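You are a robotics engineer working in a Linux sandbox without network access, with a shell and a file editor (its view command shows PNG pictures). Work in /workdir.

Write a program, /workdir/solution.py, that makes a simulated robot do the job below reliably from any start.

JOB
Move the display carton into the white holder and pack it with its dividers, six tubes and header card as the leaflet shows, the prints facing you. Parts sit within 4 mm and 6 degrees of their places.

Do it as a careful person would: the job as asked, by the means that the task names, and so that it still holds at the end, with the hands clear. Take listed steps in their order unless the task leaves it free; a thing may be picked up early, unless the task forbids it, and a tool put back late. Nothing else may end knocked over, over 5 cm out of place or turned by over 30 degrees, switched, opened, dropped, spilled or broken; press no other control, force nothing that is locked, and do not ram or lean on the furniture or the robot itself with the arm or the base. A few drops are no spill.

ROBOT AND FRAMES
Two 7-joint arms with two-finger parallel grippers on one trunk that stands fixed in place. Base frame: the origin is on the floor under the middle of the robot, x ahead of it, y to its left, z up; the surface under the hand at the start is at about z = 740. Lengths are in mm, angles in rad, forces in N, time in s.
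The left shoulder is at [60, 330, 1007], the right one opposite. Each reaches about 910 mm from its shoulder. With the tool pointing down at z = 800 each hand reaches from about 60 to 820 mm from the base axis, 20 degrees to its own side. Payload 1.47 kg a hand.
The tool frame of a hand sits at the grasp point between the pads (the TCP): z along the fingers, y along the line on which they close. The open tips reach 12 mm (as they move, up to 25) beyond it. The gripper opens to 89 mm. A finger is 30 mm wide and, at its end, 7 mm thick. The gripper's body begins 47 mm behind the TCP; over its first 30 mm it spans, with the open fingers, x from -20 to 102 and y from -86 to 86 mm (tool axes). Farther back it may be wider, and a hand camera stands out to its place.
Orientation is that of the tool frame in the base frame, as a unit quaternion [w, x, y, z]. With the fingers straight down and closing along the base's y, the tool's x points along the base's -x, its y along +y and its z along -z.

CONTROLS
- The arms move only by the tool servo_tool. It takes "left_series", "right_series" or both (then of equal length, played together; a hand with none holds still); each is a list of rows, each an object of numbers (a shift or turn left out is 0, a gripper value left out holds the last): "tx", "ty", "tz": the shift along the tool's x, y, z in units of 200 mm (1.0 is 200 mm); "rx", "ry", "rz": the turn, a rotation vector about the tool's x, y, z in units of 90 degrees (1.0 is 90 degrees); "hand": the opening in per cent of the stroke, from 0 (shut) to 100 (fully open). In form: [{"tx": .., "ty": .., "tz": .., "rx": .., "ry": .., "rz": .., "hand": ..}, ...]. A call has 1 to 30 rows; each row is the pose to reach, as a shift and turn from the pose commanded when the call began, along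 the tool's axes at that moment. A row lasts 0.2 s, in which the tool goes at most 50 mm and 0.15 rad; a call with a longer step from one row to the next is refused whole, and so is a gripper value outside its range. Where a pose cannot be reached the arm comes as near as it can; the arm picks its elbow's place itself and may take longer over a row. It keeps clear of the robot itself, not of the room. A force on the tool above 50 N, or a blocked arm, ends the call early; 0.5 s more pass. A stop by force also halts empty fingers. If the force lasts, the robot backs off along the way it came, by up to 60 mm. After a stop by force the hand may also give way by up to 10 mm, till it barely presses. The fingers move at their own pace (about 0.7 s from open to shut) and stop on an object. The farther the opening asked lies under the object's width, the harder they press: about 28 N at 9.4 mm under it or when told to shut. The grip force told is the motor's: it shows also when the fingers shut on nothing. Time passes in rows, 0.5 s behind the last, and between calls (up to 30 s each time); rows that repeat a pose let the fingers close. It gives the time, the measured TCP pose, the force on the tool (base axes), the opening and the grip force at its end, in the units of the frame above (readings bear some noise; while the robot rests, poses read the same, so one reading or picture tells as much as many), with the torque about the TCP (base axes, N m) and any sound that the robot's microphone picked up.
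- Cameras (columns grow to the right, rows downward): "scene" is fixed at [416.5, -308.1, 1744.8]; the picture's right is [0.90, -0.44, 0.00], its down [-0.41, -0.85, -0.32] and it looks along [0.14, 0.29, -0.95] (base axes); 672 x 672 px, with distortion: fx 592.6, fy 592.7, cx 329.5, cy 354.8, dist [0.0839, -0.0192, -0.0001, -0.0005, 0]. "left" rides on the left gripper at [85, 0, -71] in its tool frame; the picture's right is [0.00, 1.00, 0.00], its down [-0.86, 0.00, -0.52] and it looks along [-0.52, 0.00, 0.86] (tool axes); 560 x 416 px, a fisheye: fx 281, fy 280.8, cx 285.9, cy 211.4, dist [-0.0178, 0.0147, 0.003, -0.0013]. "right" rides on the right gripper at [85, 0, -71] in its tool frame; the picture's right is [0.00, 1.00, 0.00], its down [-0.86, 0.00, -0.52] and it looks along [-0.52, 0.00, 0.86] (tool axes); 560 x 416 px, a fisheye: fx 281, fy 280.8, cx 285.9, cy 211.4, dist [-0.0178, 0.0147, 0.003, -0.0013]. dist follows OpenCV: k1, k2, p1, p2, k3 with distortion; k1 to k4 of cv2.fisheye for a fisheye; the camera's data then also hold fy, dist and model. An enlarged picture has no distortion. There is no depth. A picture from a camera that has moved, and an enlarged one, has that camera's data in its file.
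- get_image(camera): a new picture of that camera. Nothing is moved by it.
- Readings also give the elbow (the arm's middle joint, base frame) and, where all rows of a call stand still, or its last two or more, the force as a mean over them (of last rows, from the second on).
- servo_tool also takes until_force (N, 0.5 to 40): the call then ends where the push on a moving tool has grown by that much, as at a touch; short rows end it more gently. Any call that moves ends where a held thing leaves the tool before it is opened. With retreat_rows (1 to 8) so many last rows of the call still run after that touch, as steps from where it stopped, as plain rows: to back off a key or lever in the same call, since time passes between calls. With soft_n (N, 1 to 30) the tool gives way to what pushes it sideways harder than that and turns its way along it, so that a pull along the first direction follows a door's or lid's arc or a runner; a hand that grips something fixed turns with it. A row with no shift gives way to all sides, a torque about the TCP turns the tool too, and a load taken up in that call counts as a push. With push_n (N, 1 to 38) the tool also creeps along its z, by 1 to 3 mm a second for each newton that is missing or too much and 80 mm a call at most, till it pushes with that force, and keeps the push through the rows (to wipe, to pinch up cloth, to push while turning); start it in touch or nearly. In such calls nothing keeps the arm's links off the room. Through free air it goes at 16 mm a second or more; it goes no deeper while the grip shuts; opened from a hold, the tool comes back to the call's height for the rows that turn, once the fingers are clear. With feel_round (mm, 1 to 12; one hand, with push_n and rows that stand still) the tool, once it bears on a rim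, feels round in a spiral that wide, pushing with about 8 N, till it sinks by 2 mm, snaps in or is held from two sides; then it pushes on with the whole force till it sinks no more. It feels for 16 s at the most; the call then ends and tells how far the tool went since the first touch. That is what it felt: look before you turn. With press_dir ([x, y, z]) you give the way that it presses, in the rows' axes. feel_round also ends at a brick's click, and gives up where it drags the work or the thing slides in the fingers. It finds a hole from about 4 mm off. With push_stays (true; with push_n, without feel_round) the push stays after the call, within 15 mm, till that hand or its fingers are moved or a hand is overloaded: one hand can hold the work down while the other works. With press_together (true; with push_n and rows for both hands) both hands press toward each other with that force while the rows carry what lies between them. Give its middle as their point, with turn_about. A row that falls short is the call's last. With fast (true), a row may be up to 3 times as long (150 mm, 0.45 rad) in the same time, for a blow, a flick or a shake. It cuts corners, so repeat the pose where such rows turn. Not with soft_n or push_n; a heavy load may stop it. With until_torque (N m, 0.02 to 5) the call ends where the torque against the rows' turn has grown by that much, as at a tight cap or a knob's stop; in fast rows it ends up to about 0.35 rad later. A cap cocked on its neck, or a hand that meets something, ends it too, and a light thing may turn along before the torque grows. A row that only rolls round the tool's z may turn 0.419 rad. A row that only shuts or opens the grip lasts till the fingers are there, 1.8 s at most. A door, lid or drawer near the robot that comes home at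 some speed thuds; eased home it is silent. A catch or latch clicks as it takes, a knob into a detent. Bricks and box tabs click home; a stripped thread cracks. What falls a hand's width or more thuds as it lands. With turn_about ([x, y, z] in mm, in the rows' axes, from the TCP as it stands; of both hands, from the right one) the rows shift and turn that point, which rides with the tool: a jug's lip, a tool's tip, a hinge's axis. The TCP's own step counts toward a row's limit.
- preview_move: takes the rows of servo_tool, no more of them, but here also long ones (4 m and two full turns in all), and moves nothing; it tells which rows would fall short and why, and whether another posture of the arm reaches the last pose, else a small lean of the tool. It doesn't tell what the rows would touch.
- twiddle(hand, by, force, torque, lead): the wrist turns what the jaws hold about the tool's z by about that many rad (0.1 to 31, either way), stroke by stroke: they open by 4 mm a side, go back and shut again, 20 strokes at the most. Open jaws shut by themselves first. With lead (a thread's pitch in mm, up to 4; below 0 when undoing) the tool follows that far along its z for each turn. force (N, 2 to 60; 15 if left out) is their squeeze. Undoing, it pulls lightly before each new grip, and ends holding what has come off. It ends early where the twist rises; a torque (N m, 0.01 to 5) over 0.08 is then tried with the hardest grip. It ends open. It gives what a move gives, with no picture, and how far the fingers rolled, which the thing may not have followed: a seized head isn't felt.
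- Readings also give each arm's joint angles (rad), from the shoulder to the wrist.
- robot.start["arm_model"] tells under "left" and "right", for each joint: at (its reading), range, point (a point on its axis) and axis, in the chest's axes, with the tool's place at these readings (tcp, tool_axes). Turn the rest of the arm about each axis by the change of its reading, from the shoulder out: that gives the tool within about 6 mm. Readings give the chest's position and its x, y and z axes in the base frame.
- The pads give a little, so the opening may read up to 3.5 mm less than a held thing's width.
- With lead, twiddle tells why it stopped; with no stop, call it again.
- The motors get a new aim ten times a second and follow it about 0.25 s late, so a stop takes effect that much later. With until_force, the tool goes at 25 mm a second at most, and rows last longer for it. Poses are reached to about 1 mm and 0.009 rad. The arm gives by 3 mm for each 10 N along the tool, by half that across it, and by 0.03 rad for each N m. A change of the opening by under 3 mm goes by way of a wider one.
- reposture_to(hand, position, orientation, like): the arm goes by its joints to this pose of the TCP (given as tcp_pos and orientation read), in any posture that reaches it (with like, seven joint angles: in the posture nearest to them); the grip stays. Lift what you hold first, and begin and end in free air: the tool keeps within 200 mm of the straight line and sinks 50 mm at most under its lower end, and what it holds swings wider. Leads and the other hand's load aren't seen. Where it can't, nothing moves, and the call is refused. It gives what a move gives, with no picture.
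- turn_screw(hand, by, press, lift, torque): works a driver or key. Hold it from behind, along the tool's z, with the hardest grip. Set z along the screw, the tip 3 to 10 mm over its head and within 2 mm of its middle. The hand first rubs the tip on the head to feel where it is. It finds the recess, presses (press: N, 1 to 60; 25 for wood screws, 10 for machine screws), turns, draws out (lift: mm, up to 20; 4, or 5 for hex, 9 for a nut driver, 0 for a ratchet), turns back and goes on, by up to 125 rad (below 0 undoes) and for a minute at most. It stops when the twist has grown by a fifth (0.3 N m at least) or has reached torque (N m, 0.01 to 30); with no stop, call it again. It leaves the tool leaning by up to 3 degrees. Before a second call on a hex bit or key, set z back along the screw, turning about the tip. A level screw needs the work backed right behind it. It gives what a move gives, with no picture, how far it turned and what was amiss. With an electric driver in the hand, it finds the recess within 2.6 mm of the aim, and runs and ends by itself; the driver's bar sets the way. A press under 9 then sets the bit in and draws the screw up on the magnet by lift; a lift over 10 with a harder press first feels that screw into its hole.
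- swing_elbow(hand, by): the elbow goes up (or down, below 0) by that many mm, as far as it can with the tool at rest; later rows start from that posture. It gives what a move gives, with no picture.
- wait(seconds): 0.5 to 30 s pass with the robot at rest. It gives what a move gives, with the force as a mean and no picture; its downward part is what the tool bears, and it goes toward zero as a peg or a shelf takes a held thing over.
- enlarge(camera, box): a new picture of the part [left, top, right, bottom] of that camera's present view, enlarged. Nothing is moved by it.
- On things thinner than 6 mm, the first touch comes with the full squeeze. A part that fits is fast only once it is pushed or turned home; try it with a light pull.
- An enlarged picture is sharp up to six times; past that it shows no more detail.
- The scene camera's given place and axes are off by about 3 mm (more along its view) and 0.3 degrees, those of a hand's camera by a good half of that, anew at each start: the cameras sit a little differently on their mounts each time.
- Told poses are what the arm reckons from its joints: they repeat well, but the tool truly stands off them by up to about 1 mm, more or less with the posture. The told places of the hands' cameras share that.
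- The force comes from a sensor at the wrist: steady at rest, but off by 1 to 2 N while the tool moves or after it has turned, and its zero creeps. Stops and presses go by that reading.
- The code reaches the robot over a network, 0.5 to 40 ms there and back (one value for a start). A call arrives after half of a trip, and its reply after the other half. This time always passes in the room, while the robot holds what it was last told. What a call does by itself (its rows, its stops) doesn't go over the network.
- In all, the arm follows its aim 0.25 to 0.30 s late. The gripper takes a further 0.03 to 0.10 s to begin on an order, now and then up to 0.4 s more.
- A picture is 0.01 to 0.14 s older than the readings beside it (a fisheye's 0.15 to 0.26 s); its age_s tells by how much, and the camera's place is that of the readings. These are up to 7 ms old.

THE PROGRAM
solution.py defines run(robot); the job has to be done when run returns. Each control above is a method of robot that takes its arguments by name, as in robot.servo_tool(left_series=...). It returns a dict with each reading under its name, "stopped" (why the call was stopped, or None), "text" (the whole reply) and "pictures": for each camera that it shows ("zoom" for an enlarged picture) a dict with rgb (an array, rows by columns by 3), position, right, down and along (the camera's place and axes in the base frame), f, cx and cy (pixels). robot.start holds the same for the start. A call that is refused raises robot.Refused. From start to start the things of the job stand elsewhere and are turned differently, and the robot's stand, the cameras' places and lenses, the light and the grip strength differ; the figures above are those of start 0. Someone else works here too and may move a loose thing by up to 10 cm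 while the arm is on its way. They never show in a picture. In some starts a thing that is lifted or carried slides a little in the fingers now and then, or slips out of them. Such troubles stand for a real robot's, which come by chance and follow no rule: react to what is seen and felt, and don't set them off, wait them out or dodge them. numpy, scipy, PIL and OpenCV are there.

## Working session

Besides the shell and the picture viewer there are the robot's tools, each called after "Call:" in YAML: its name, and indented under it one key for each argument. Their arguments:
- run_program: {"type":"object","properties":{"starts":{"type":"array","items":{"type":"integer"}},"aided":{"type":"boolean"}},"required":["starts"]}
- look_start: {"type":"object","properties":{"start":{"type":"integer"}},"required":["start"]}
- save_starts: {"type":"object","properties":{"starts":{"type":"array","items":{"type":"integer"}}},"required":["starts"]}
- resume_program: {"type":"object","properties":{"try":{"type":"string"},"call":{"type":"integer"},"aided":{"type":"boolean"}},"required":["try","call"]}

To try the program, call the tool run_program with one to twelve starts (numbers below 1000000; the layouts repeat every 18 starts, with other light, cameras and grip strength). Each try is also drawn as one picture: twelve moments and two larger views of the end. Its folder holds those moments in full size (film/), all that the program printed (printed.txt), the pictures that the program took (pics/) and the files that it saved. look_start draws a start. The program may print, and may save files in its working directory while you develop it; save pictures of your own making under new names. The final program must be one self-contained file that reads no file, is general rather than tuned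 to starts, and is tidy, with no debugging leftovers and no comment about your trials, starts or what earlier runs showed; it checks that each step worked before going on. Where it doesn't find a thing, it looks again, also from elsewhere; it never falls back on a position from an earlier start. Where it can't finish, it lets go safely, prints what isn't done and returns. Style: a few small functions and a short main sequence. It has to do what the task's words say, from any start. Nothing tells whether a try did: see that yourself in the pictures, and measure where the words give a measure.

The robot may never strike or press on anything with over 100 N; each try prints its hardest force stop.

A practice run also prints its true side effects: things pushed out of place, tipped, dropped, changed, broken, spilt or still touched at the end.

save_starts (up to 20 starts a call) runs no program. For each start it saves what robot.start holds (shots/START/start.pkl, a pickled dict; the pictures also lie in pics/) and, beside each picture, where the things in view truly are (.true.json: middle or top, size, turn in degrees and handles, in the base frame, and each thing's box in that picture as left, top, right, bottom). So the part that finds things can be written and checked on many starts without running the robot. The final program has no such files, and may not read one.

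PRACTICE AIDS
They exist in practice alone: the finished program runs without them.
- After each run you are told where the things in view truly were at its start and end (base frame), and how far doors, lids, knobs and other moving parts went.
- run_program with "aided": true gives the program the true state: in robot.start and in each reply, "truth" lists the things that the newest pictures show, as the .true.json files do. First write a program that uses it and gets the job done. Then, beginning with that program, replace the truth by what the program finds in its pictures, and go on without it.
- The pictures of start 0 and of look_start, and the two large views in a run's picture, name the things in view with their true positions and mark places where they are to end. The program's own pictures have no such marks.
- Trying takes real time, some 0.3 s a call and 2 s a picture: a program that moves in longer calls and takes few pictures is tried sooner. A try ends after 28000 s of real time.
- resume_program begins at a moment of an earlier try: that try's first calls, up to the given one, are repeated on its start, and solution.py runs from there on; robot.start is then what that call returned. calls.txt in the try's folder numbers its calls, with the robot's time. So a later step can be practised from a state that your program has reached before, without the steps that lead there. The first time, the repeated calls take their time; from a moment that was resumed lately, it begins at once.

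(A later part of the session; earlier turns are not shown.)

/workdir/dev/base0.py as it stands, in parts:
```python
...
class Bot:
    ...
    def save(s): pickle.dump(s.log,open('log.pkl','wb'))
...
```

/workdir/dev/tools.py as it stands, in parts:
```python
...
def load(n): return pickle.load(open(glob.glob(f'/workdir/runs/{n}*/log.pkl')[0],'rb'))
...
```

View /workdir/runs/027_start408/pics/000_scene.png

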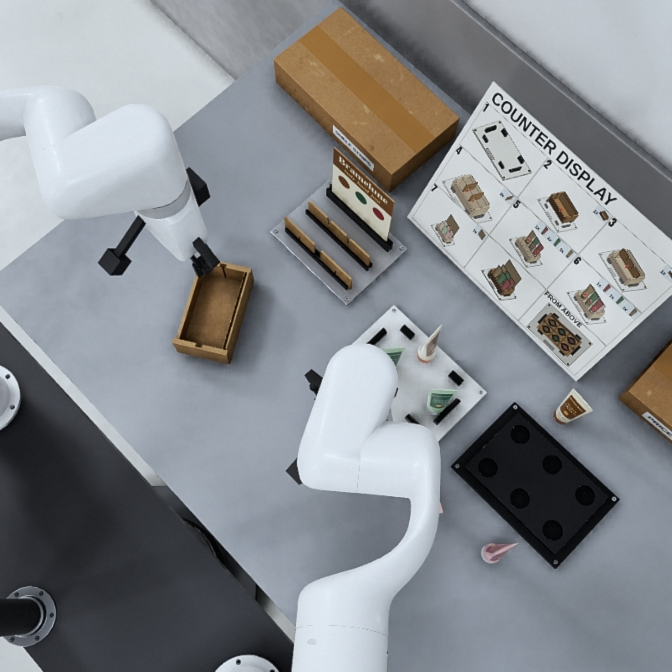

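```bash
cd /workdir; cat > /tmp/edge.py <<'E'
import json,cv2,numpy as np,sys
def back(j,px,z):
    K=np.array([[j['fx'] if 'fx' in j else j['f'],0,j['cx']],[0,j.get('fy',j.get('f')),j['cy']],[0,0,1]])
    u=cv2.undistortPoints(np.array(px,float).reshape(-1,1,2),K,np.array(j['dist'],float)).reshape(-1,2)
    d=u[:,:1]*np.array(j['right'])+u[:,1:]*np.array(j['down'])+np.array(j['along'])
    p=np.array(j['position']); t=(z-p[2])/d[:,2]
    return p+d*t[:,None]
j=json.load(open('runs/027_start408/pics/000_scene.json')); print(j)
print(back(j,[(415,375),(0,268),(170,132),(338,2),(0,310),(150,470),(300,625),(215,315),(340,243)],740).round())
E
python3 /tmp/edge.py; ls dev; sed -n 1,60p dev/hook.py
```

```text
{'position': [251.1, -319.2, 2115.8], 'right': [0.718, -0.6961, 0.0], 'down': [-0.6673, -0.6883, -0.2843], 'along': [0.1979, 0.2042, -0.9587], 'f': 817.8, 'cx': 329.5, 'cy': 354.8, 'fy': 818.1, 'dist': [0.0839, -0.0192, -0.0001, -0.0005, 0], 'model': 'radial', 'age_s': 0.04}
[[ 616. -156.  740.]
 [ 225.  499.  740.]
 [ 624.  499.  740.]
 [1054.  485.  740.]
 [ 176.  436.  740.]
 [ 179.   39.  740.]
 [ 191. -314.  740.]
 [ 440.  168.  740.]
 [ 697.  113.  740.]]
D38_10.pkl
D38_2.pkl
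D39_1.pkl
D41_1.pkl
D41_10.pkl
D42_1.pkl
D43_2.pkl
D44_1.pkl
D45_3.pkl
D46_1.pkl
D47_3.pkl
D49_10.pkl
F36.pkl
F37.pkl
F38.pkl
F39.pkl
F40.pkl
F41.pkl
F42.pkl
F43.pkl
F44.pkl
F45.pkl
F46.pkl
F47.pkl
F48.pkl
F49.pkl
F50.pkl
F51.pkl
F52.pkl
F53.pkl
W36.pkl
W37.pkl
W38.pkl
W39.pkl
W40.pkl
W41.pkl
W42.pkl
W43.pkl
W44.pkl
W45.pkl
W46.pkl
W47.pkl
W48.pkl
W49.pkl
W50.pkl
W51.pkl
W52.pkl
W53.pkl
a.txt
b.txt
base0.py
bench.py
calls.py
cfg.json
cloud.py
drop.py
e1.py
e2.py
e3.py
e4.py
e5.py
ed.py
edg.py
ex1.py
ex2.py
ex3.py
ex4.py
ex5.py
fin.py
fin2.py
fit0.py
g1.py
g2.py
g3.py
g4.py
g5.py
held.pkl
hook.py
kin0.py
lib.py
lst.py
no_1.pkl
no_10.pkl
no_2.pkl
o0.txt
o1.txt
o2.txt
ov.py
qh.pkl
sheet.py
sum.sh
sv.py
t1.py
t10.py
t11.py
t12.py
t13.py
t14.py
t15.py
t16.py
t17.py
t18.py
t19.py
t2.py
t20.py
t21.py
t22.py
t23.py
t24.py
t25.py
t26.py
t27.py
t28.py
t29.py
t3.py
t30.py
t31.py
t31_a.pkl
t31_b.pkl
t32.py
t33.py
t34.py
t35.py
t36.py
t37.py
t38.py
t39.py
t4.py
t40.py
t41.py
t42.py
t43.py
t44.py
t45.py
t46.py
t47.py
t48.py
t49.py
t5.py
t50.py
t51.py
t52.py
t53.py
t54.py
t55.py
t56.py
t57.py
t58.py
t59.py
t6.py
t60.py
t61.py
t62.py
t63.py
t64.py
t65.py
t7.py
t70.py
t71.py
t72.py
t73.py
t74.py
t75.py
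t76.py
t77.py
t78.py
t79.py
t8.py
t80.py
t81.py
t82.py
t83.py
t84.py
t85.py
t86.py
t87.py
t9.py
tools.py
true0.pkl
true1.pkl


# ======================= development harness
import pickle as _pk, time as _tm, traceback as _tb
_run = run
def run(robot):
    np.set_printoptions(precision=1, suppress=True, linewidth=200)
    out = open("dbg.txt", "w"); S = dict(n=0, truth={}, t=0.0); snaps = []; calls = []
    def say(*a): print(f"[{S['n']} {S['t']:.0f}s]", *a, file=out, flush=True)
    class Proxy:
        start, Refused = robot.start, robot.Refused
        def __getattr__(self, name):
            def f(**kw):
                S["n"] += 1
                try: r = getattr(robot, name)(**kw)
                except robot.Refused as e:
                    say("REFUSED", name, e, {k: np.round(v, 2) for k, v in kw.items() if k in ("position", "like")}); raise
                S["t"] = r.get("time_s", S["t"])
                if r.get("truth") is not None and r.get("pictures"):
                    if S.get("tn", -9) < S["n"] - 1: S["truth"] = {}
                    S["tn"] = S["n"]
                    for t in r["truth"]: S["truth"][t["name"], tuple(t["centre"])] = t
                for p in (r.get("pictures") or {}).values(): p["n"] = S["n"]
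                calls.append((name, kw, {k: v for k, v in r.items() if k != "pictures"}))
                if r["stopped"] and "as much as was asked" not in r["stopped"]: say("   stopped:", str(r["stopped"])[:150])
                for w in ("thud", "click", "crack"):
                    if w in r["text"]: say("   sound:", w)
                return r
            return f
    def yaw(T): return np.degrees(np.arctan2(-T[0, 1], T[1, 1]))
    def tilt(T): return np.degrees(np.arccos(T[2, 2].clip(-1, 1)))
    def show(T): return f"{T[:3,3]} y{yaw(T):.1f} t{tilt(T):.1f}"
    def err(b):
        c = [t for t in S["truth"].values() if b.name.split()[-1] in t["name"].split() and (b.name.split()[0] in t["name"] or "tube" in b.name)]
        if not c: return ""
        t = min(c, key=lambda t: norm(t["centre"] - b.middle)); m = 360 if b.name == "carton" else 180
        return f"ERR{b.middle - t['centre']} y{(yaw(b.pose)-90-t['yaw']+m/2)%m-m/2:.1f} t{tilt(b.pose)-t['tilt']:.1f}"
    vi = View.__init__
    def vinit(self, picture, *a):
        vi(self, picture, *a); self.meta = {k: v for k, v in picture.items() if k != "rgb"}; self.tool0 = self.pose
    View.__init__ = vinit
    def vsnap(v): return dict(meta=v.meta, tool0=v.tool0, pose=v.pose, mount=v.mount.pose, grey=v.grey, rb=[(b.shape.colours, b.shape.corners, b.pose) for b in v.robot_bodies])
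    def wrap(cls, name):
        old = getattr(cls, name)
        def deco(new): setattr(cls, name, lambda self, *a, **k: new(old, self, *a, **k))
        return deco
    Q = []
    @wrap(Job, "fitted")
    def _(old, self, *a):
        q = old(self, *a); Q.append(round(float(q[0]), 2)); return q
    @wrap(Job, "locate")
    def _(old, self, thing, views, *a, **k):
        Q.clear(); before = thing.pose; r = old(self, thing, views, *a, **k)
        snaps.append(dict(n=S["n"], name=thing.name, before=before, after=thing.pose, others=[(b.name, b.pose) for b in self.others(thing)], views=[vsnap(v) for v in views], truth=list(S["truth"].values())))
        d = distance(before, thing.pose, thing.pivot)
        say(f"   see#{len(snaps)-1}", thing.name, "ok" if r else "FAIL", Q, show(thing.pose), f"moved {d[0]:.1f}/{d[1]:.1f}", err(thing)); return r
    @wrap(Job, "forget_moved")
    def _(old, self, views, *a):
        seen = agreement(self.things, views); r = old(self, views, *a)
        low = [(b.name, round(float(v[0]), 2), int(v[1])) for b, v in seen.items() if v[0] < 0.45 and v[1] > 300 and b.name not in FIXTURES]
```

```bash
cd /workdir; cat runs/027_start408/calls.txt | sed -n 36,112p | tr '\n' ';'; python3 - <<'E'
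import json,glob
for f in sorted(glob.glob('/workdir/runs/027_start408/pics/*.json'))[18:70]:
    j=json.load(open(f)); print(f.split('/')[-1],j.get('position'),j.get('along'), j.get('time_s'))
E
```

```text
36 162.9 s reposture_to;37 165.4 s reposture_to;38 166.3 s reposture_to;39 167.3 s wait;40 167.3 s enlarge;41 167.4 s enlarge;42 170.0 s wait;43 170.0 s get_image;44 170.0 s get_image;45 171.0 s servo_tool;46 174.9 s servo_tool;47 176.3 s servo_tool;48 178.8 s servo_tool;49 179.8 s reposture_to;50 182.5 s reposture_to;51 183.6 s servo_tool;52 186.2 s servo_tool;53 188.3 s reposture_to;54 189.8 s servo_tool;55 192.7 s reposture_to;56 193.7 s wait;57 193.7 s get_image;58 193.8 s get_image;59 194.8 s wait;60 194.8 s enlarge;61 197.8 s reposture_to;62 200.7 s reposture_to;63 201.7 s wait;64 201.7 s get_image;65 201.7 s get_image;66 202.7 s wait;67 202.7 s enlarge;68 234.7 s reposture_to;69 236.0 s reposture_to;70 237.8 s reposture_to;71 238.8 s wait;72 238.8 s get_image;73 238.8 s get_image;74 270.2 s reposture_to;75 272.3 s reposture_to;76 273.3 s wait;77 273.3 s get_image;78 273.3 s get_image;79 306.1 s reposture_to;80 307.4 s servo_tool;81 310.4 s reposture_to;82 311.2 s reposture_to;83 312.2 s wait;84 312.2 s enlarge;85 312.2 s enlarge;86 314.5 s wait;87 314.5 s get_image;88 314.5 s get_image;89 315.5 s servo_tool;90 319.4 s servo_tool;91 320.7 s servo_tool;92 323.2 s servo_tool;93 324.2 s reposture_to;94 326.2 s reposture_to;95 327.9 s reposture_to;96 328.9 s wait;97 328.9 s enlarge;98 328.9 s enlarge;99 331.5 s servo_tool;100 332.5 s wait;101 332.5 s enlarge;102 332.6 s enlarge;103 335.1 s servo_tool;104 341.6 s servo_tool;105 342.7 s servo_tool;106 345.2 s servo_tool;107 346.2 s wait;108 346.2 s enlarge;109 346.3 s enlarge;110 355.9 s servo_tool;111 357.8 s reposture_to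;112 359.3 s servo_tool;052_right.json [319.7, -449.2, 1149.2] [0.4397, 0.4945, -0.7498] None
067_left.json [531.4, 199.2, 1279.6] [0.0585, -0.0023, -0.9983] None
068_right.json [529.7, -299.1, 1279.8] [0.0621, -0.0004, -0.998] None
070_zoom.json [531.4, 199.2, 1279.6] [0.0585, -0.0023, -0.9983] None
075_left.json [321.1, 349.2, 1149.3] [0.4417, -0.4934, -0.7493] None
076_right.json [320.0, -448.8, 1149.7] [0.4417, 0.4948, -0.7484] None
078_zoom.json [320.0, -448.8, 1149.7] [0.4417, 0.4948, -0.7484] None
084_left.json [621.5, 429.4, 1119.3] [-0.0442, -0.5912, -0.8053] None
085_right.json [618.9, -528.4, 1120.0] [-0.0396, 0.59, -0.8064] None
090_left.json [701.1, 118.6, 1129.5] [-0.2427, -0.1424, -0.9596] None
091_right.json [700.5, -220.6, 1129.9] [-0.2466, 0.1471, -0.9579] None
098_zoom.json [606.5, 324.8, 926.4] [-0.3973, 0.5577, -0.7288] None
099_zoom.json [319.2, -449.2, 1150.2] [0.441, 0.4902, -0.7518] None
101_left.json [606.5, 324.8, 926.3] [-0.3974, 0.5577, -0.7287] None
102_right.json [319.2, -449.2, 1150.2] [0.441, 0.4901, -0.7518] None
112_zoom.json [578.9, 610.7, 935.1] [-0.6796, 0.0052, -0.7336] None
113_zoom.json [319.4, -448.7, 1150.2] [0.441, 0.4901, -0.7518] None
116_zoom.json [580.6, 610.5, 939.4] [-0.6976, 0.0055, -0.7164] None
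117_zoom.json [319.4, -448.7, 1150.2] [0.4409, 0.4902, -0.7518] None
124_zoom.json [580.7, 610.0, 939.2] [-0.698, 0.0053, -0.7161] None
125_zoom.json [319.4, -448.7, 1150.3] [0.441, 0.4902, -0.7518] None
132_left.json [531.2, 198.8, 1280.0] [0.0622, 0.001, -0.9981] None
133_right.json [529.8, -299.6, 1279.3] [0.0587, 0.0032, -0.9983] None
135_zoom.json [531.2, 198.9, 1280.0] [0.0622, 0.001, -0.9981] None
139_left.json [321.1, 349.0, 1149.9] [0.4373, -0.4937, -0.7517] None
140_right.json [319.6, -448.7, 1149.5] [0.4415, 0.49, -0.7517] None
142_zoom.json [319.6, -448.7, 1149.5] [0.4415, 0.49, -0.7517] None
148_left.json [621.1, 430.1, 1119.5] [-0.0407, -0.5946, -0.8029] None
149_right.json [619.8, -528.9, 1119.3] [-0.0397, 0.5918, -0.8051] None
154_left.json [701.5, 119.5, 1129.2] [-0.2451, -0.1454, -0.9586] None
155_right.json [699.7, -219.3, 1129.3] [-0.2407, 0.1484, -0.9591] None
161_left.json [531.2, 199.3, 1279.7] [0.0608, 0.0004, -0.9982] None
162_right.json [530.3, -298.8, 1280.4] [0.0606, 0.0007, -0.9982] None
164_zoom.json [531.2, 199.3, 1279.7] [0.0608, 0.0003, -0.9982] None
168_left.json [320.9, 349.2, 1149.8] [0.4407, -0.4947, -0.749] None
169_right.json [320.3, -449.2, 1149.2] [0.4386, 0.4956, -0.7497] None
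171_zoom.json [320.3, -449.2, 1149.2] [0.4386, 0.4956, -0.7497] None
177_left.json [621.0, 429.2, 1119.1] [-0.0405, -0.5931, -0.8041] None
178_right.json [619.3, -529.5, 1119.7] [-0.0394, 0.5914, -0.8054] None
183_left.json [701.5, 119.3, 1130.0] [-0.2424, -0.1468, -0.959] None
184_right.json [699.9, -219.7, 1129.7] [-0.2438, 0.1464, -0.9587] None
190_left.json [531.9, 198.5, 1280.3] [0.0578, -0.0005, -0.9984] None
191_right.json [529.4, -299.7, 1279.3] [0.0609, 0.0002, -0.9982] None
193_zoom.json [531.9, 198.5, 1280.3] [0.0579, -0.0005, -0.9984] None
197_left.json [321.4, 349.3, 1149.8] [0.4385, -0.4987, -0.7478] None
198_right.json [320.1, -449.6, 1149.5] [0.4421, 0.4952, -0.7479] None
200_zoom.json [320.1, -449.6, 1149.5] [0.4421, 0.4952, -0.7479] None
206_left.json [620.6, 429.3, 1119.2] [-0.0448, -0.5913, -0.8053] None
207_right.json [619.2, -528.9, 1120.3] [-0.0422, 0.5912, -0.8054] None
212_left.json [701.5, 119.9, 1129.4] [-0.2412, -0.1481, -0.9591] None
213_right.json [699.5, -220.1, 1129.2] [-0.2409, 0.1512, -0.9587] None
219_left.json [531.6, 199.2, 1279.7] [0.0581, 0.0012, -0.9983] None
```

```bash
cd /workdir; python3 - <<'E'
from PIL import Image, ImageDraw
import json
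d='runs/027_start408/pics/'
names=['006_left','007_right','021_left','022_right','028_left','029_right','034_left','035_right','038_zoom','039_zoom','048_zoom','070_zoom']
W=480
M=Image.new('RGB',(W*4,400*3))
for i,n in enumerate(names):
    im=Image.open(d+n+'.png').convert('RGB'); im.thumbnail((W,400))
    ImageDraw.Draw(im).text((5,5),n,fill=(255,0,0))
    M.paste(im,((i%4)*W,(i//4)*400))
    j=json.load(open(d+n+'.json')); print(n,j)
M.save('/tmp/m408b.png')
E
```

```text
006_left {'position': [530.6, 199.2, 1279.4], 'right': [-0.005, -1.0, -0.0009], 'down': [-0.9981, 0.0051, -0.0615], 'along': [0.0615, 0.0006, -0.9981], 'f': 281.0, 'cx': 285.9, 'cy': 211.4, 'fy': 280.8, 'dist': [-0.0178, 0.0147, 0.003, -0.0013], 'model': 'fisheye', 'age_s': 0.165}
007_right {'position': [530.2, -299.0, 1279.4], 'right': [-0.0023, -1.0, 0.0002], 'down': [-0.9984, 0.0023, -0.0577], 'along': [0.0577, -0.0004, -0.9984], 'f': 281.0, 'cx': 285.9, 'cy': 211.4, 'fy': 280.8, 'dist': [-0.0178, 0.0147, 0.003, -0.0013], 'model': 'fisheye', 'age_s': 0.224}
021_left {'position': [320.8, 349.7, 1149.2], 'right': [0.748, 0.6638, 0.0028], 'down': [0.4951, -0.5607, 0.6637], 'along': [0.4421, -0.4951, -0.748], 'f': 281.0, 'cx': 285.9, 'cy': 211.4, 'fy': 280.8, 'dist': [-0.0178, 0.0147, 0.003, -0.0013], 'model': 'fisheye', 'age_s': 0.154}
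022_right {'position': [319.5, -448.8, 1149.5], 'right': [-0.7474, 0.6644, -0.0062], 'down': [0.4947, 0.5627, 0.6622], 'along': [0.4434, 0.4919, -0.7492], 'f': 281.0, 'cx': 285.9, 'cy': 211.4, 'fy': 280.8, 'dist': [-0.0178, 0.0147, 0.003, -0.0013], 'model': 'fisheye', 'age_s': 0.245}
028_left {'position': [621.2, 429.9, 1118.6], 'right': [0.9976, -0.0692, 0.0013], 'down': [-0.0564, -0.8016, 0.5951], 'along': [-0.0401, -0.5938, -0.8036], 'f': 281.0, 'cx': 285.9, 'cy': 211.4, 'fy': 280.8, 'dist': [-0.0178, 0.0147, 0.003, -0.0013], 'model': 'fisheye', 'age_s': 0.171}
029_right {'position': [619.1, -528.5, 1119.9], 'right': [-0.9978, -0.0656, -0.0039], 'down': [-0.0552, 0.8059, 0.5895], 'along': [-0.0356, 0.5885, -0.8077], 'f': 281.0, 'cx': 285.9, 'cy': 211.4, 'fy': 280.8, 'dist': [-0.0178, 0.0147, 0.003, -0.0013], 'model': 'fisheye', 'age_s': 0.229}
034_left {'position': [702.1, 119.9, 1128.3], 'right': [0.5153, -0.8571, 0.0013], 'down': [-0.8212, -0.4933, 0.2867], 'along': [-0.245, -0.1488, -0.958], 'f': 281.0, 'cx': 285.9, 'cy': 211.4, 'fy': 280.8, 'dist': [-0.0178, 0.0147, 0.003, -0.0013], 'model': 'fisheye', 'age_s': 0.165}
035_right {'position': [699.7, -220.7, 1129.6], 'right': [-0.5157, -0.8568, -0.0037], 'down': [-0.8227, 0.494, 0.2812], 'along': [-0.2391, 0.1481, -0.9596], 'f': 281.0, 'cx': 285.9, 'cy': 211.4, 'fy': 280.8, 'dist': [-0.0178, 0.0147, 0.003, -0.0013], 'model': 'fisheye', 'age_s': 0.246}
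038_zoom {'position': [702.1, 119.9, 1128.3], 'right': [0.5152, -0.8571, 0.0014], 'down': [-0.8212, -0.4933, 0.2867], 'along': [-0.245, -0.1488, -0.958], 'f': 253.3, 'cx': 543.1, 'cy': 543.1, 'age_s': 0.183}
039_zoom {'position': [699.7, -220.7, 1129.5], 'right': [-0.5157, -0.8568, -0.0036], 'down': [-0.8227, 0.494, 0.2812], 'along': [-0.2391, 0.148, -0.9596], 'f': 306.5, 'cx': 657.1, 'cy': -97.5, 'age_s': 0.242}
048_zoom {'position': [396.7, 86.8, 948.1], 'right': [-0.5284, 0.8491, -0.0029], 'down': [0.7268, 0.454, 0.5155], 'along': [0.4389, 0.2703, -0.8569], 'f': 284.1, 'cx': 152.1, 'cy': 341.3, 'age_s': 0.175}
070_zoom {'position': [531.4, 199.2, 1279.6], 'right': [-0.0006, -1.0, 0.0023], 'down': [-0.9983, 0.0004, -0.0585], 'along': [0.0585, -0.0023, -0.9983], 'f': 742.4, 'cx': 873.8, 'cy': 136.7, 'age_s': 0.182}
```

View /tmp/m408b.png

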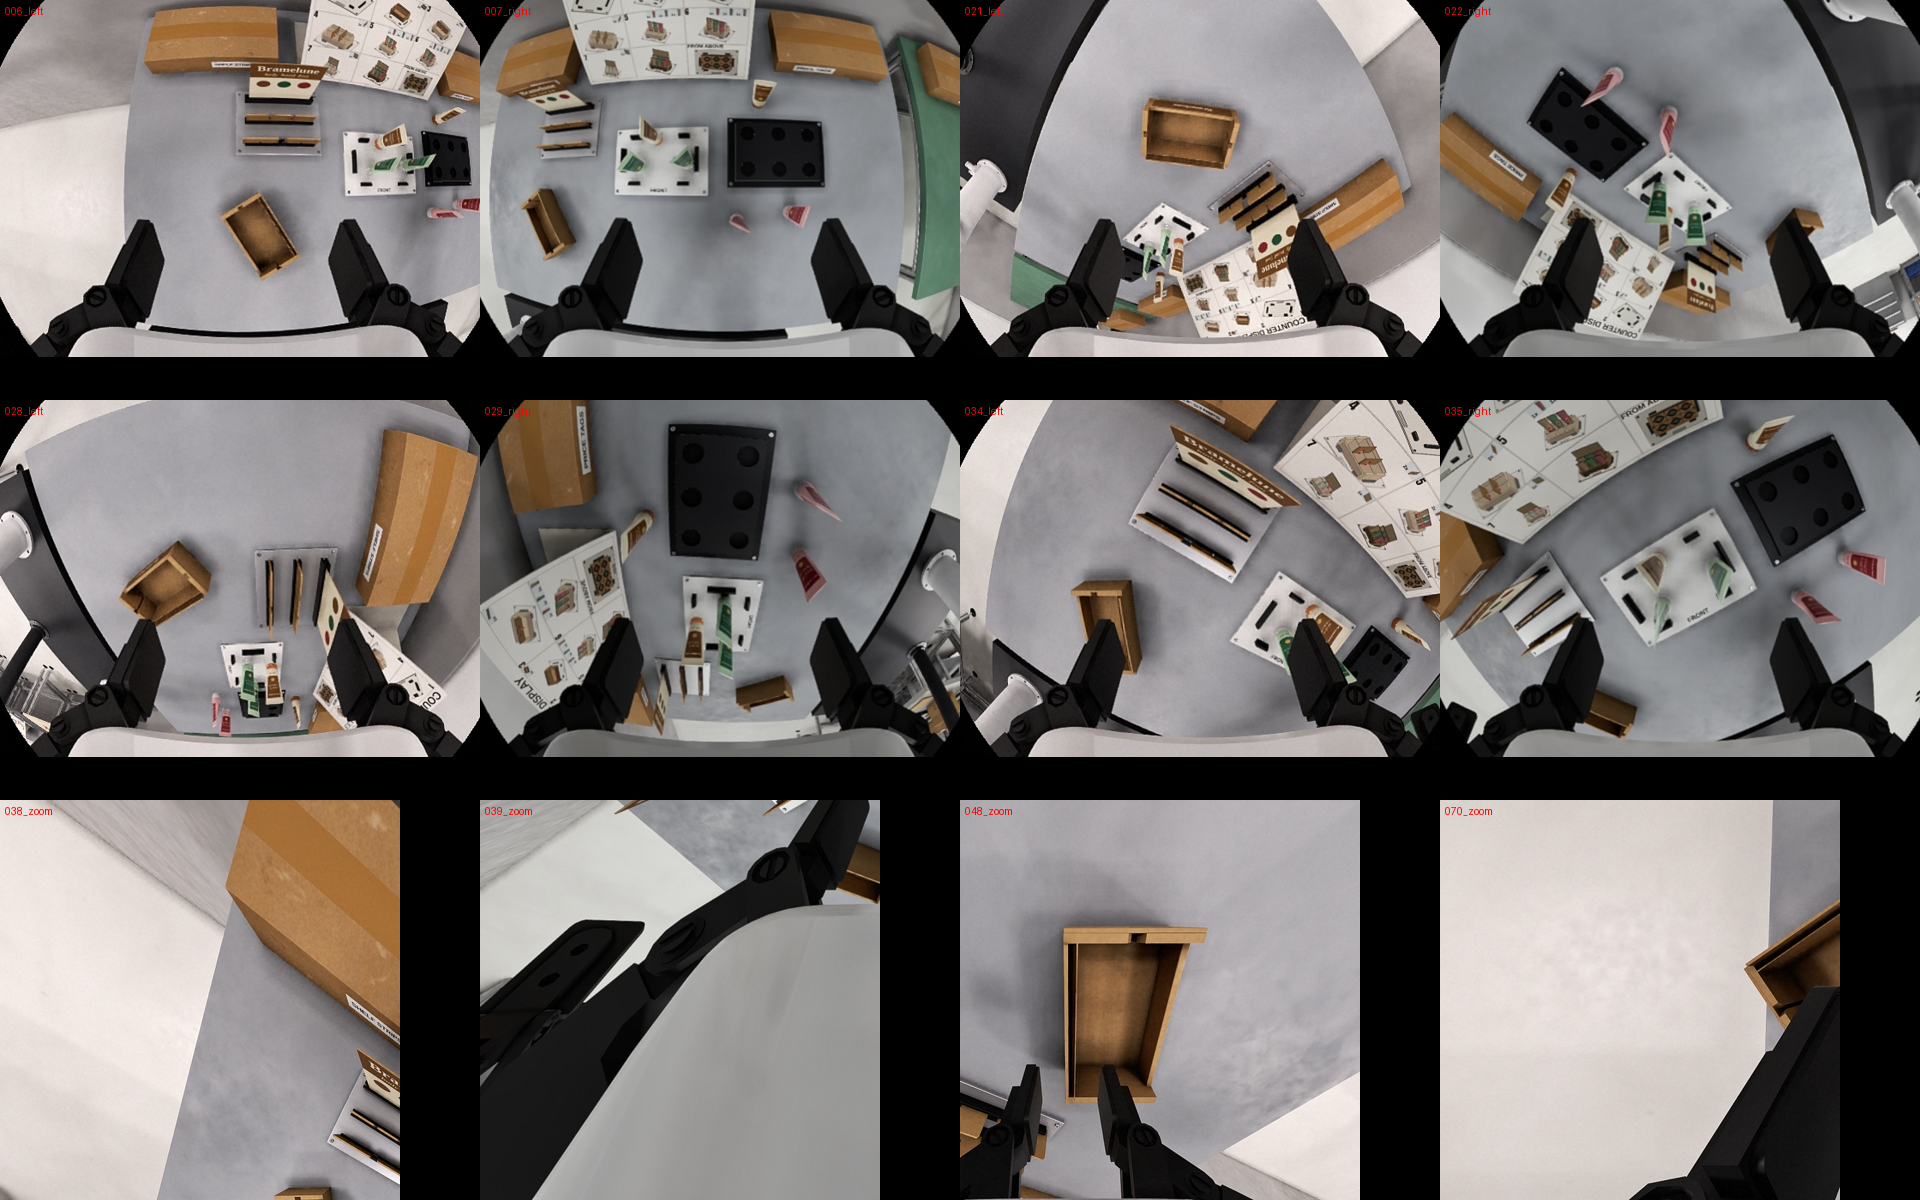

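```bash
cd /workdir; sed -n 306,600p solution.py; sed -n 800,828p solution.py
```

```text
TO_TONE = np.float32([[1 / 3, 1 / 3, 1 / 3], [1, -1, 0], [0, -1, 1]])


def tones(rgb):
    return cv2.transform(np.log(cv2.GaussianBlur(rgb.astype(np.float32), (0, 0), 0.7) + 12), TO_TONE)


def saturated(tone):
    """A tone as it shows in a picture whose values end at 255."""
    return TO_TONE @ np.minimum(inv(TO_TONE) @ tone, np.log(255 + 12))


def slopes_of(image, blur):
    smooth = cv2.GaussianBlur(np.float32(image), (0, 0), blur)
    return np.array([cv2.Sobel(smooth, -1, *order) for order in ((1, 0), (0, 1))])


def eighth(heading):
    """The nearest of eight headings that share half a turn."""
    return np.rint(heading * 8 / np.pi).astype(int) % 8


def gaps_by_heading(edges, heading):
    """For each of eight headings: how far (px) each pixel lies from an edge of about that heading."""
    return np.array([cv2.distanceTransform(np.uint8(~edges | (abs(np.sin(heading - aim)) > 0.3)),
                                           cv2.DIST_L2, 3) for aim in np.arange(8) * np.pi / 8])


class View(Body):
    """A hand camera's picture. Its pose is the tool's; `mount` is the camera's error on the hand."""

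    def __init__(self, picture, tool, mount, grey, robot_bodies):
        super().__init__(None, tool, "view")
        axes = [picture[axis] for axis in ("right", "down", "along")]
        self.on_tool = frame(LENS, axes @ tool[:3, :3])
        self.mount, self.robot_bodies = mount, robot_bodies
        self.rgb = picture["rgb"]
        self.last = np.array(self.rgb.shape[1::-1]) - 1
        self.focal = np.array([picture["f"], picture.get("fy", picture["f"])])
        self.centre = np.array([picture["cx"], picture["cy"]])
        self.bend = picture["dist"] if picture.get("model") == "fisheye" else None
        self.grey = self.bench_tone() if grey is None else grey

    @property
    def camera(self):
        return self.pose @ self.mount.pose @ self.on_tool

    @property
    def eye(self):
        return self.camera[:3, 3]

    def sight(self, body):
        return unit(body.middle - self.eye)

    def radius_at(self, angle):
        if self.bend is None:
            return np.tan(np.minimum(angle, 1.5))
        return angle * np.polyval([*self.bend[::-1], 1], angle * angle)

    def project(self, points):
        seen = carried(inv(self.camera), points)
        off = np.hypot(seen[..., :1], seen[..., 1:2]) + 1e-9
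        radius = self.radius_at(np.arctan2(off, seen[..., 2:]))
        return self.centre + self.focal * seen[..., :2] * (radius / off)

    def inside(self, pixels):
        ok = ((pixels > 2) & (pixels < self.last - 2)).all(-1)
        return ok if self.bend is None else ok & (norm(pixels - self.centre, axis=-1) < 285)

    def nearest(self, pixels):
        return np.moveaxis(np.clip(pixels + 0.5, 0, self.last).astype(int), -1, 0)

    def bench_tone(self):
        """The commonest grey of the bench's top."""
        pixels = self.project(box(range(300, 860, 10), range(-600, 600, 10), [BENCH_TOP]))
        column, row = self.nearest(pixels[self.inside(pixels)])
        greys = tones(self.rgb)[row, column]
        greys = greys[(greys[:, 0] > 4) & (norm(greys[:, 1:], axis=1) < 0.3)]
        tone = np.median(greys, 0)
        for _ in range(5):
            tone = greys[norm((greys - tone) / (0.25, 0.06, 0.06), axis=1) < 1].mean(0)
        return tone

    @cached_property
    def membership(self):
        """For each colour, how likely each pixel is to show it."""
        tone = tones(self.rgb)
        odds = np.zeros((PAPER + 1, *tone.shape[:2]), np.float32)
        for colour, mean, spread in TONES:
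            off = (tone - np.float32(saturated(self.grey + mean))) / np.float32(spread)
            odds[colour] += (1 + (off ** 2).sum(2) / 8) ** -5.5 / np.prod(spread)
        shares = odds / (odds.sum(0) + 0.5)
        shares[PAPER] = shares[WHITE] + shares[BROWN:].sum(0)
        shares[PLAIN] = shares[GREY] + shares[WHITE] + shares[BLACK]
        return shares

    def render(self, solids):
        """For each pixel: range, normal and number of the solid that it should show,
        and how well it does."""
        height, width = self.rgb.shape[:2]
        grid = np.dstack(np.meshgrid(np.arange(width), np.arange(height)))
        flat = (grid[::2, ::2].reshape(-1, 2) + 0.5 - self.centre) / self.focal
        angles = np.linspace(0, 1.45, 400)
        angle = np.interp(norm(flat, axis=1), self.radius_at(angles), angles)
        rays = np.c_[unit(flat) * np.sin(angle)[:, None], np.cos(angle)] @ self.camera[:3, :3].T
        index = (grid[..., 1] // 2) * ((width + 1) // 2) + grid[..., 0] // 2
        depth, normal, solid = (array[index] for array in solids.cast(self.eye, rays))
        expected = np.take_along_axis(self.membership, solids.colours[solid][None], 0)[0]
        return depth * self.inside(grid), normal, solid, expected

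    def stray_colours(self, others):
        """How much better each colour explains each pixel than the others do, and their range."""
        depth, _, _, expected = self.render(Solids(others + self.robot_bodies))
        gain = self.membership - expected
        gain[ANY], gain[PLAIN] = 0, np.minimum(gain[PLAIN], 0)
        return gain, depth

    def stray_edges(self, others, focus):
        """For each heading: how near each pixel is to an edge that the others do not explain,
        and their range."""
        solids, scale = Solids(others + self.robot_bodies), self.focal[0] / norm(focus - self.eye)
        depth, normal, solid, _ = self.render(solids)
        look = np.dstack([normal, solids.colours[solid], depth * scale / 25]).astype(np.float32)
        known = cv2.morphologyEx(look, cv2.MORPH_GRADIENT, np.ones((2, 2))).max(2) > 0.5
        dx, dy = slopes_of(known, 1)
        doubled = [cv2.GaussianBlur(part, (0, 0), 2.5) for part in (-2 * dx * dy, dy * dy - dx * dx)]
        off_known = gaps_by_heading(known, np.arctan2(*doubled) / 2) / scale
        light = self.rgb.max(2) * np.exp(7.3 - self.grey[0])
        fine, coarse = slopes_of(light, 1.1), slopes_of(light, 3.5)
        heading = np.arctan2(fine[0], -fine[1])
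        stray = ((cv2.Canny(*np.int16(fine), 130, 260, None, True) > 0)
                 & (norm(fine, axis=0) > 1.2 * norm(coarse, axis=0) + 90)
                 & (np.take_along_axis(off_known, eighth(heading)[None], 0)[0] > 4)
                 & (off_known.min(0) > 1))
        nearness = 1 / (1 + gaps_by_heading(stray, heading) / (2.5 * scale))
        return (nearness - nearness.mean(0) - 0.08) * (off_known > 1.5), depth

    def match_edges(self, body, others, reach):
        """The body's visible edge points, and where the picture has an edge within reach of each.
        From afar only the edges between two colours count."""
        points, directions = body.shape.edges
        placed, directions = carried(body.pose, points), directions @ body.pose[:3, :3].T
        sight = placed - self.eye
        distance, aside = norm(sight, axis=1), 0.03 * unit(np.cross(sight, directions))
        solids = Solids([body] + others + [b for b in self.robot_bodies if b is not body])
        depth, normal, solid = zip(*[solids.cast(self.eye, unit(sight + s * aside))
                                     for s in (1, -1)])
        colour = solids.colours[np.array(solid)]
        creased = (abs(depth[0] - depth[1]) > 3) | ((normal[0] * normal[1]).sum(1) < 0.6)
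        distinct = (colour[0] != colour[1]) | (creased & (reach <= 5))
        distinct &= (colour[0] != BLACK) | (colour[1] != BLACK)
        distinct &= (colour[0] != ANY) & (colour[1] != ANY)
        pixels = self.project(placed)
        along = unit(self.project(placed + directions) - pixels)
        keep = (distinct & (np.maximum(*depth) > distance - 0.5) & self.inside(pixels)
                & (np.minimum(*depth) > distance - 8))
        points, pixels, along = points[keep], pixels[keep], along[keep]
        across, scale = along[:, ::-1] * (-1, 1), self.focal[0] / np.median(distance)
        shift, strength = self.steepest(pixels, along, across, colour[:, keep], max(2, reach * scale))
        return Match(self, body, points, pixels + shift[:, None] * across, across, strength, scale)

    def colour_change(self, lines, colours):
        """How well each place on the lines shows the change from the second colour to the first."""
        column, row = self.nearest(lines)
        lead = (self.membership[colours[0][:, None], row, column]
                - self.membership[colours[1][:, None], row, column])
        change = np.clip(0.15 + lead[:, 8:] - lead[:, :-8], 0.03, 1)
        return np.where((colours[0] == colours[1])[:, None], 1, change)

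    def steepest(self, pixels, along, across, colours, reach):
        if not len(pixels):
            return np.zeros(0), np.zeros(0)
        smooth = cv2.GaussianBlur(self.rgb.astype(np.float32), (0, 0), 0.8)
        offsets = np.arange(-np.ceil(reach) - 2, np.ceil(reach) + 2.1, 0.5)
        lines = pixels[:, None] + offsets[:, None] * across[:, None]
        profile = sum(cv2.remap(smooth, np.float32(lines + k * along[:, None]), None,
                                cv2.INTER_LINEAR, borderMode=cv2.BORDER_REPLICATE)
                      for k in (-1.5, 0, 1.5)) / 3
        slope = norm(profile[:, 4:-2] - profile[:, 2:-4], axis=2)
        before, here, after, offsets = slope[:, :-2], slope[:, 1:-1], slope[:, 2:], offsets[4:-4]
        change = self.colour_change(lines, colours)
        merit = ((here >= before) & (here > after)) * np.sqrt(here) * change
        merit *= np.exp(-(offsets / reach) ** 2)
        best = np.arange(len(pixels)), merit.argmax(1)
        shift = 0.25 * (before - after)[best] / np.minimum((before - 2 * here + after)[best], -1e-6)
        strength = np.clip((here[best] - 3) / 10, 0, 1) * (merit[best] > 0) * np.sqrt(change[best])
        return offsets[best[1]] + np.clip(shift, -0.5, 0.5), strength


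class Match(namedtuple("Match", "view body points targets across strength scale")):
    def misses(self):
        """How far (px) the body's edge points lie from the edges that were found for them."""
        pixels = self.view.project(carried(self.body.pose, self.points))
        return ((pixels - self.targets) * self.across).sum(1)


def fit_edges(bodies, views, others, free, reach=2.5):
    """Shifts and turns all in `free` ({body: spread}) till the bodies' edges
    meet those in the views. Returns the share of the first body's edge points that then do."""
    starts, steps = [item.pose for item in free], np.zeros(6 * len(free))

    def misses(steps):
        for (item, spread), start, step in zip(free.items(), starts, steps.reshape(-1, 6)):
            item.pose = nudged(start, step * spread, item.pivot)
        return np.hstack([match.misses() for match in matches])

    for window in np.geomspace(reach, 0.8, 4 if reach < 8 else 6):
        matches = [view.match_edges(body, [b for b in others + bodies if b is not body], window)
                   for view in views for body in bodies]
        strength = np.hstack([match.strength for match in matches])
        tolerance = np.hstack([np.full(len(m.points), max(0.4, window * m.scale / 4))
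                               for m in matches])
        miss, change = misses(steps), np.zeros(len(steps))
        slopes = np.transpose([(misses(steps + 0.01 * e) - miss) / 0.01 for e in np.eye(len(steps))])
        for _ in range(8):
            weight = 0.3 * strength / (1 + ((miss + slopes @ change) / tolerance) ** 2)
            weighted = slopes.T * weight
            change = -np.linalg.solve(weighted @ slopes + np.eye(len(steps)), weighted @ miss + steps)
        steps = steps + change
        miss = misses(steps)
    first = np.hstack([np.full(len(m.points), m.body is bodies[0]) for m in matches])
    return np.sum((abs(miss) < 2 * tolerance) & (strength > 0) & first) / (first.sum() + 10)


def agreement(bodies, views):
    """For each body: how well its pixels show its colours (0 to 1), and how much of it is seen."""
    total = np.zeros((2, len(bodies)))
    for view in views:
        solids = Solids(bodies + view.robot_bodies)
        depth, _, solid, expected = view.render(solids)
        seen = (depth > 0) & (solid >= 0)
        owner = np.searchsorted(solids.firsts, solid[seen], "right") - 1
        area = (depth[seen] / view.focal[0]) ** 2
        total += [np.bincount(owner, w, len(solids.bodies))[:len(bodies)]
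                  for w in (area * expected[seen], area)]
    return {body: (good / (area + 20), area) for body, good, area in zip(bodies, *total)}


def colour_scores(shape, poses, evidence, count):
    """For each pose: the colour evidence summed over the shape's image."""
    points, normals, colours = (array[:count] for array in shape.surface)
    placed, score = carried(poses, points), 0
    facing = normals @ np.swapaxes(poses[:, :3, :3], 1, 2)
    for view, (gain, depth) in evidence.items():
        sight = view.eye - placed
        distance = np.sqrt(np.einsum("nmc,nmc->nm", sight, sight))
        column, row = view.nearest(view.project(placed))
        weight = np.einsum("nmc,nmc->nm", sight, facing).clip(0) / distance / count
        weight *= np.minimum(distance.mean() / distance, 1.25) ** 2 * (distance < depth[row, column] + 4)
        score = score + (weight * gain[colours, row, column]).sum(1)
    return score


def edge_scores(shape, poses, evidence, count):
    """For each pose: how well the shape's outline lies on stray edges in most of the views."""
    pick = np.linspace(0, len(shape.wrapped.edges[0]) - 1, count).astype(int)
    points, directions = (array[pick] for array in shape.wrapped.edges)
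    placed, ahead, scores = carried(poses, points), carried(poses, points + directions), []
    for view, (nearness, depth) in evidence.items():
        pixels = view.project(placed)
        along, (column, row) = view.project(ahead) - pixels, view.nearest(pixels)
        visible = norm(placed - view.eye, axis=2) < depth[row, column] + 2
        scores.append(nearness[eighth(np.arctan2(along[..., 1], along[..., 0])), row, column] * visible)
    return len(scores) * np.median(scores, 0).mean(1) if scores else 0


def search(body, starts, spread, views, others, by_edges):
    """Moves the body to the pose, bred from `starts`, that suits the views best.
    Gives how much that pose explains that the others do not."""
    def scores(count):
        return (colour_scores(body.shape, poses, colours, count)
                + edge_scores(body.shape, poses, edges, count // 2))

    poses = np.array(starts)
    focus = carried(poses, body.pivot[None]).mean(0)
    colours = {view: view.stray_colours(others) for view in views}
    edges = {view: view.stray_edges(others, focus) for view in views
             if by_edges and view.bend is None and view.inside(view.project(focus))}
    rounds = [(60, 200, 1), (100, 80, 0.7), (200, 40, 0.5), (300, 16, 0.3), (600, 8, 0.18),
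              (1200, 4, 0.1), (1600, 2, 0.06)]
    for count, keep, share in rounds:
        best = poses[np.argsort(-scores(count))]
        cells = np.round(np.c_[carried(best, body.pivot[None])[:, 0] / (spread[0] * share),
                               best[:, :3, 2]])
        best = best[np.sort(np.unique(cells, axis=0, return_index=True)[1])[:keep]]
        parents = best[np.arange(150000 // count) % len(best)]
        steps = RANDOM.normal(size=(len(parents), 6)) * spread * share
        poses = np.vstack([best, nudged(parents, steps * (RANDOM.random(steps.shape) < 0.7),
                                        body.pivot)])
    score, body.pose = max(zip(scores(2500), poses), key=by_cost)
    return score


# ---------------------------------------------------------------- the arms

            rows = [{"hand": min(100, gap / 0.888)}] * 2
            self.drive(self.commanded, "servo_tool", **{f"{self.side}_series": rows})

    def look(self, robot_bodies, focus=None, radius=0):
        """A wide view, or an enlarged one round a point; None if the camera does not face it."""
        if focus is None:
            picture = self.call("get_image", camera=self.side)["pictures"][self.side]
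        else:
            self.lens.pose = self.tool
            middle = self.lens.project(focus)[0]
            if not self.lens.inside(middle):
                return None
            half = np.clip(self.lens.focal[0] * radius / norm(focus - self.lens.eye), 40, 170)
            middle = np.clip(middle, half, self.lens.last - half)
            corners = np.r_[middle - half, middle + half].astype(int).tolist()
            picture = self.call("enlarge", camera=self.side, box=corners)["pictures"]["zoom"]
        view = View(picture, self.tool, self.mount, self.grey, robot_bodies)
        self.grey = view.grey
        return view

    def station(self, eye, focus, upside_down):
        """The tool pose that puts the camera at `eye`, looking at `focus` (y counts to its own side)."""
        eye, focus = (np.array([x, self.sign * y - 50, z]) for x, y, z in (eye, focus))
        sight = unit(focus - eye)
        bearing, slant = np.degrees([np.arctan2(sight[1], sight[0]), np.arccos(-sight[2])])
        turn = (pose(rx=180, rz=bearing + 180) @ pose(ry=31.2 - slant) if upside_down
                else pose(rx=180, rz=bearing) @ pose(ry=31.2 + slant))
        return pose(eye) @ turn @ pose(-LENS)
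```

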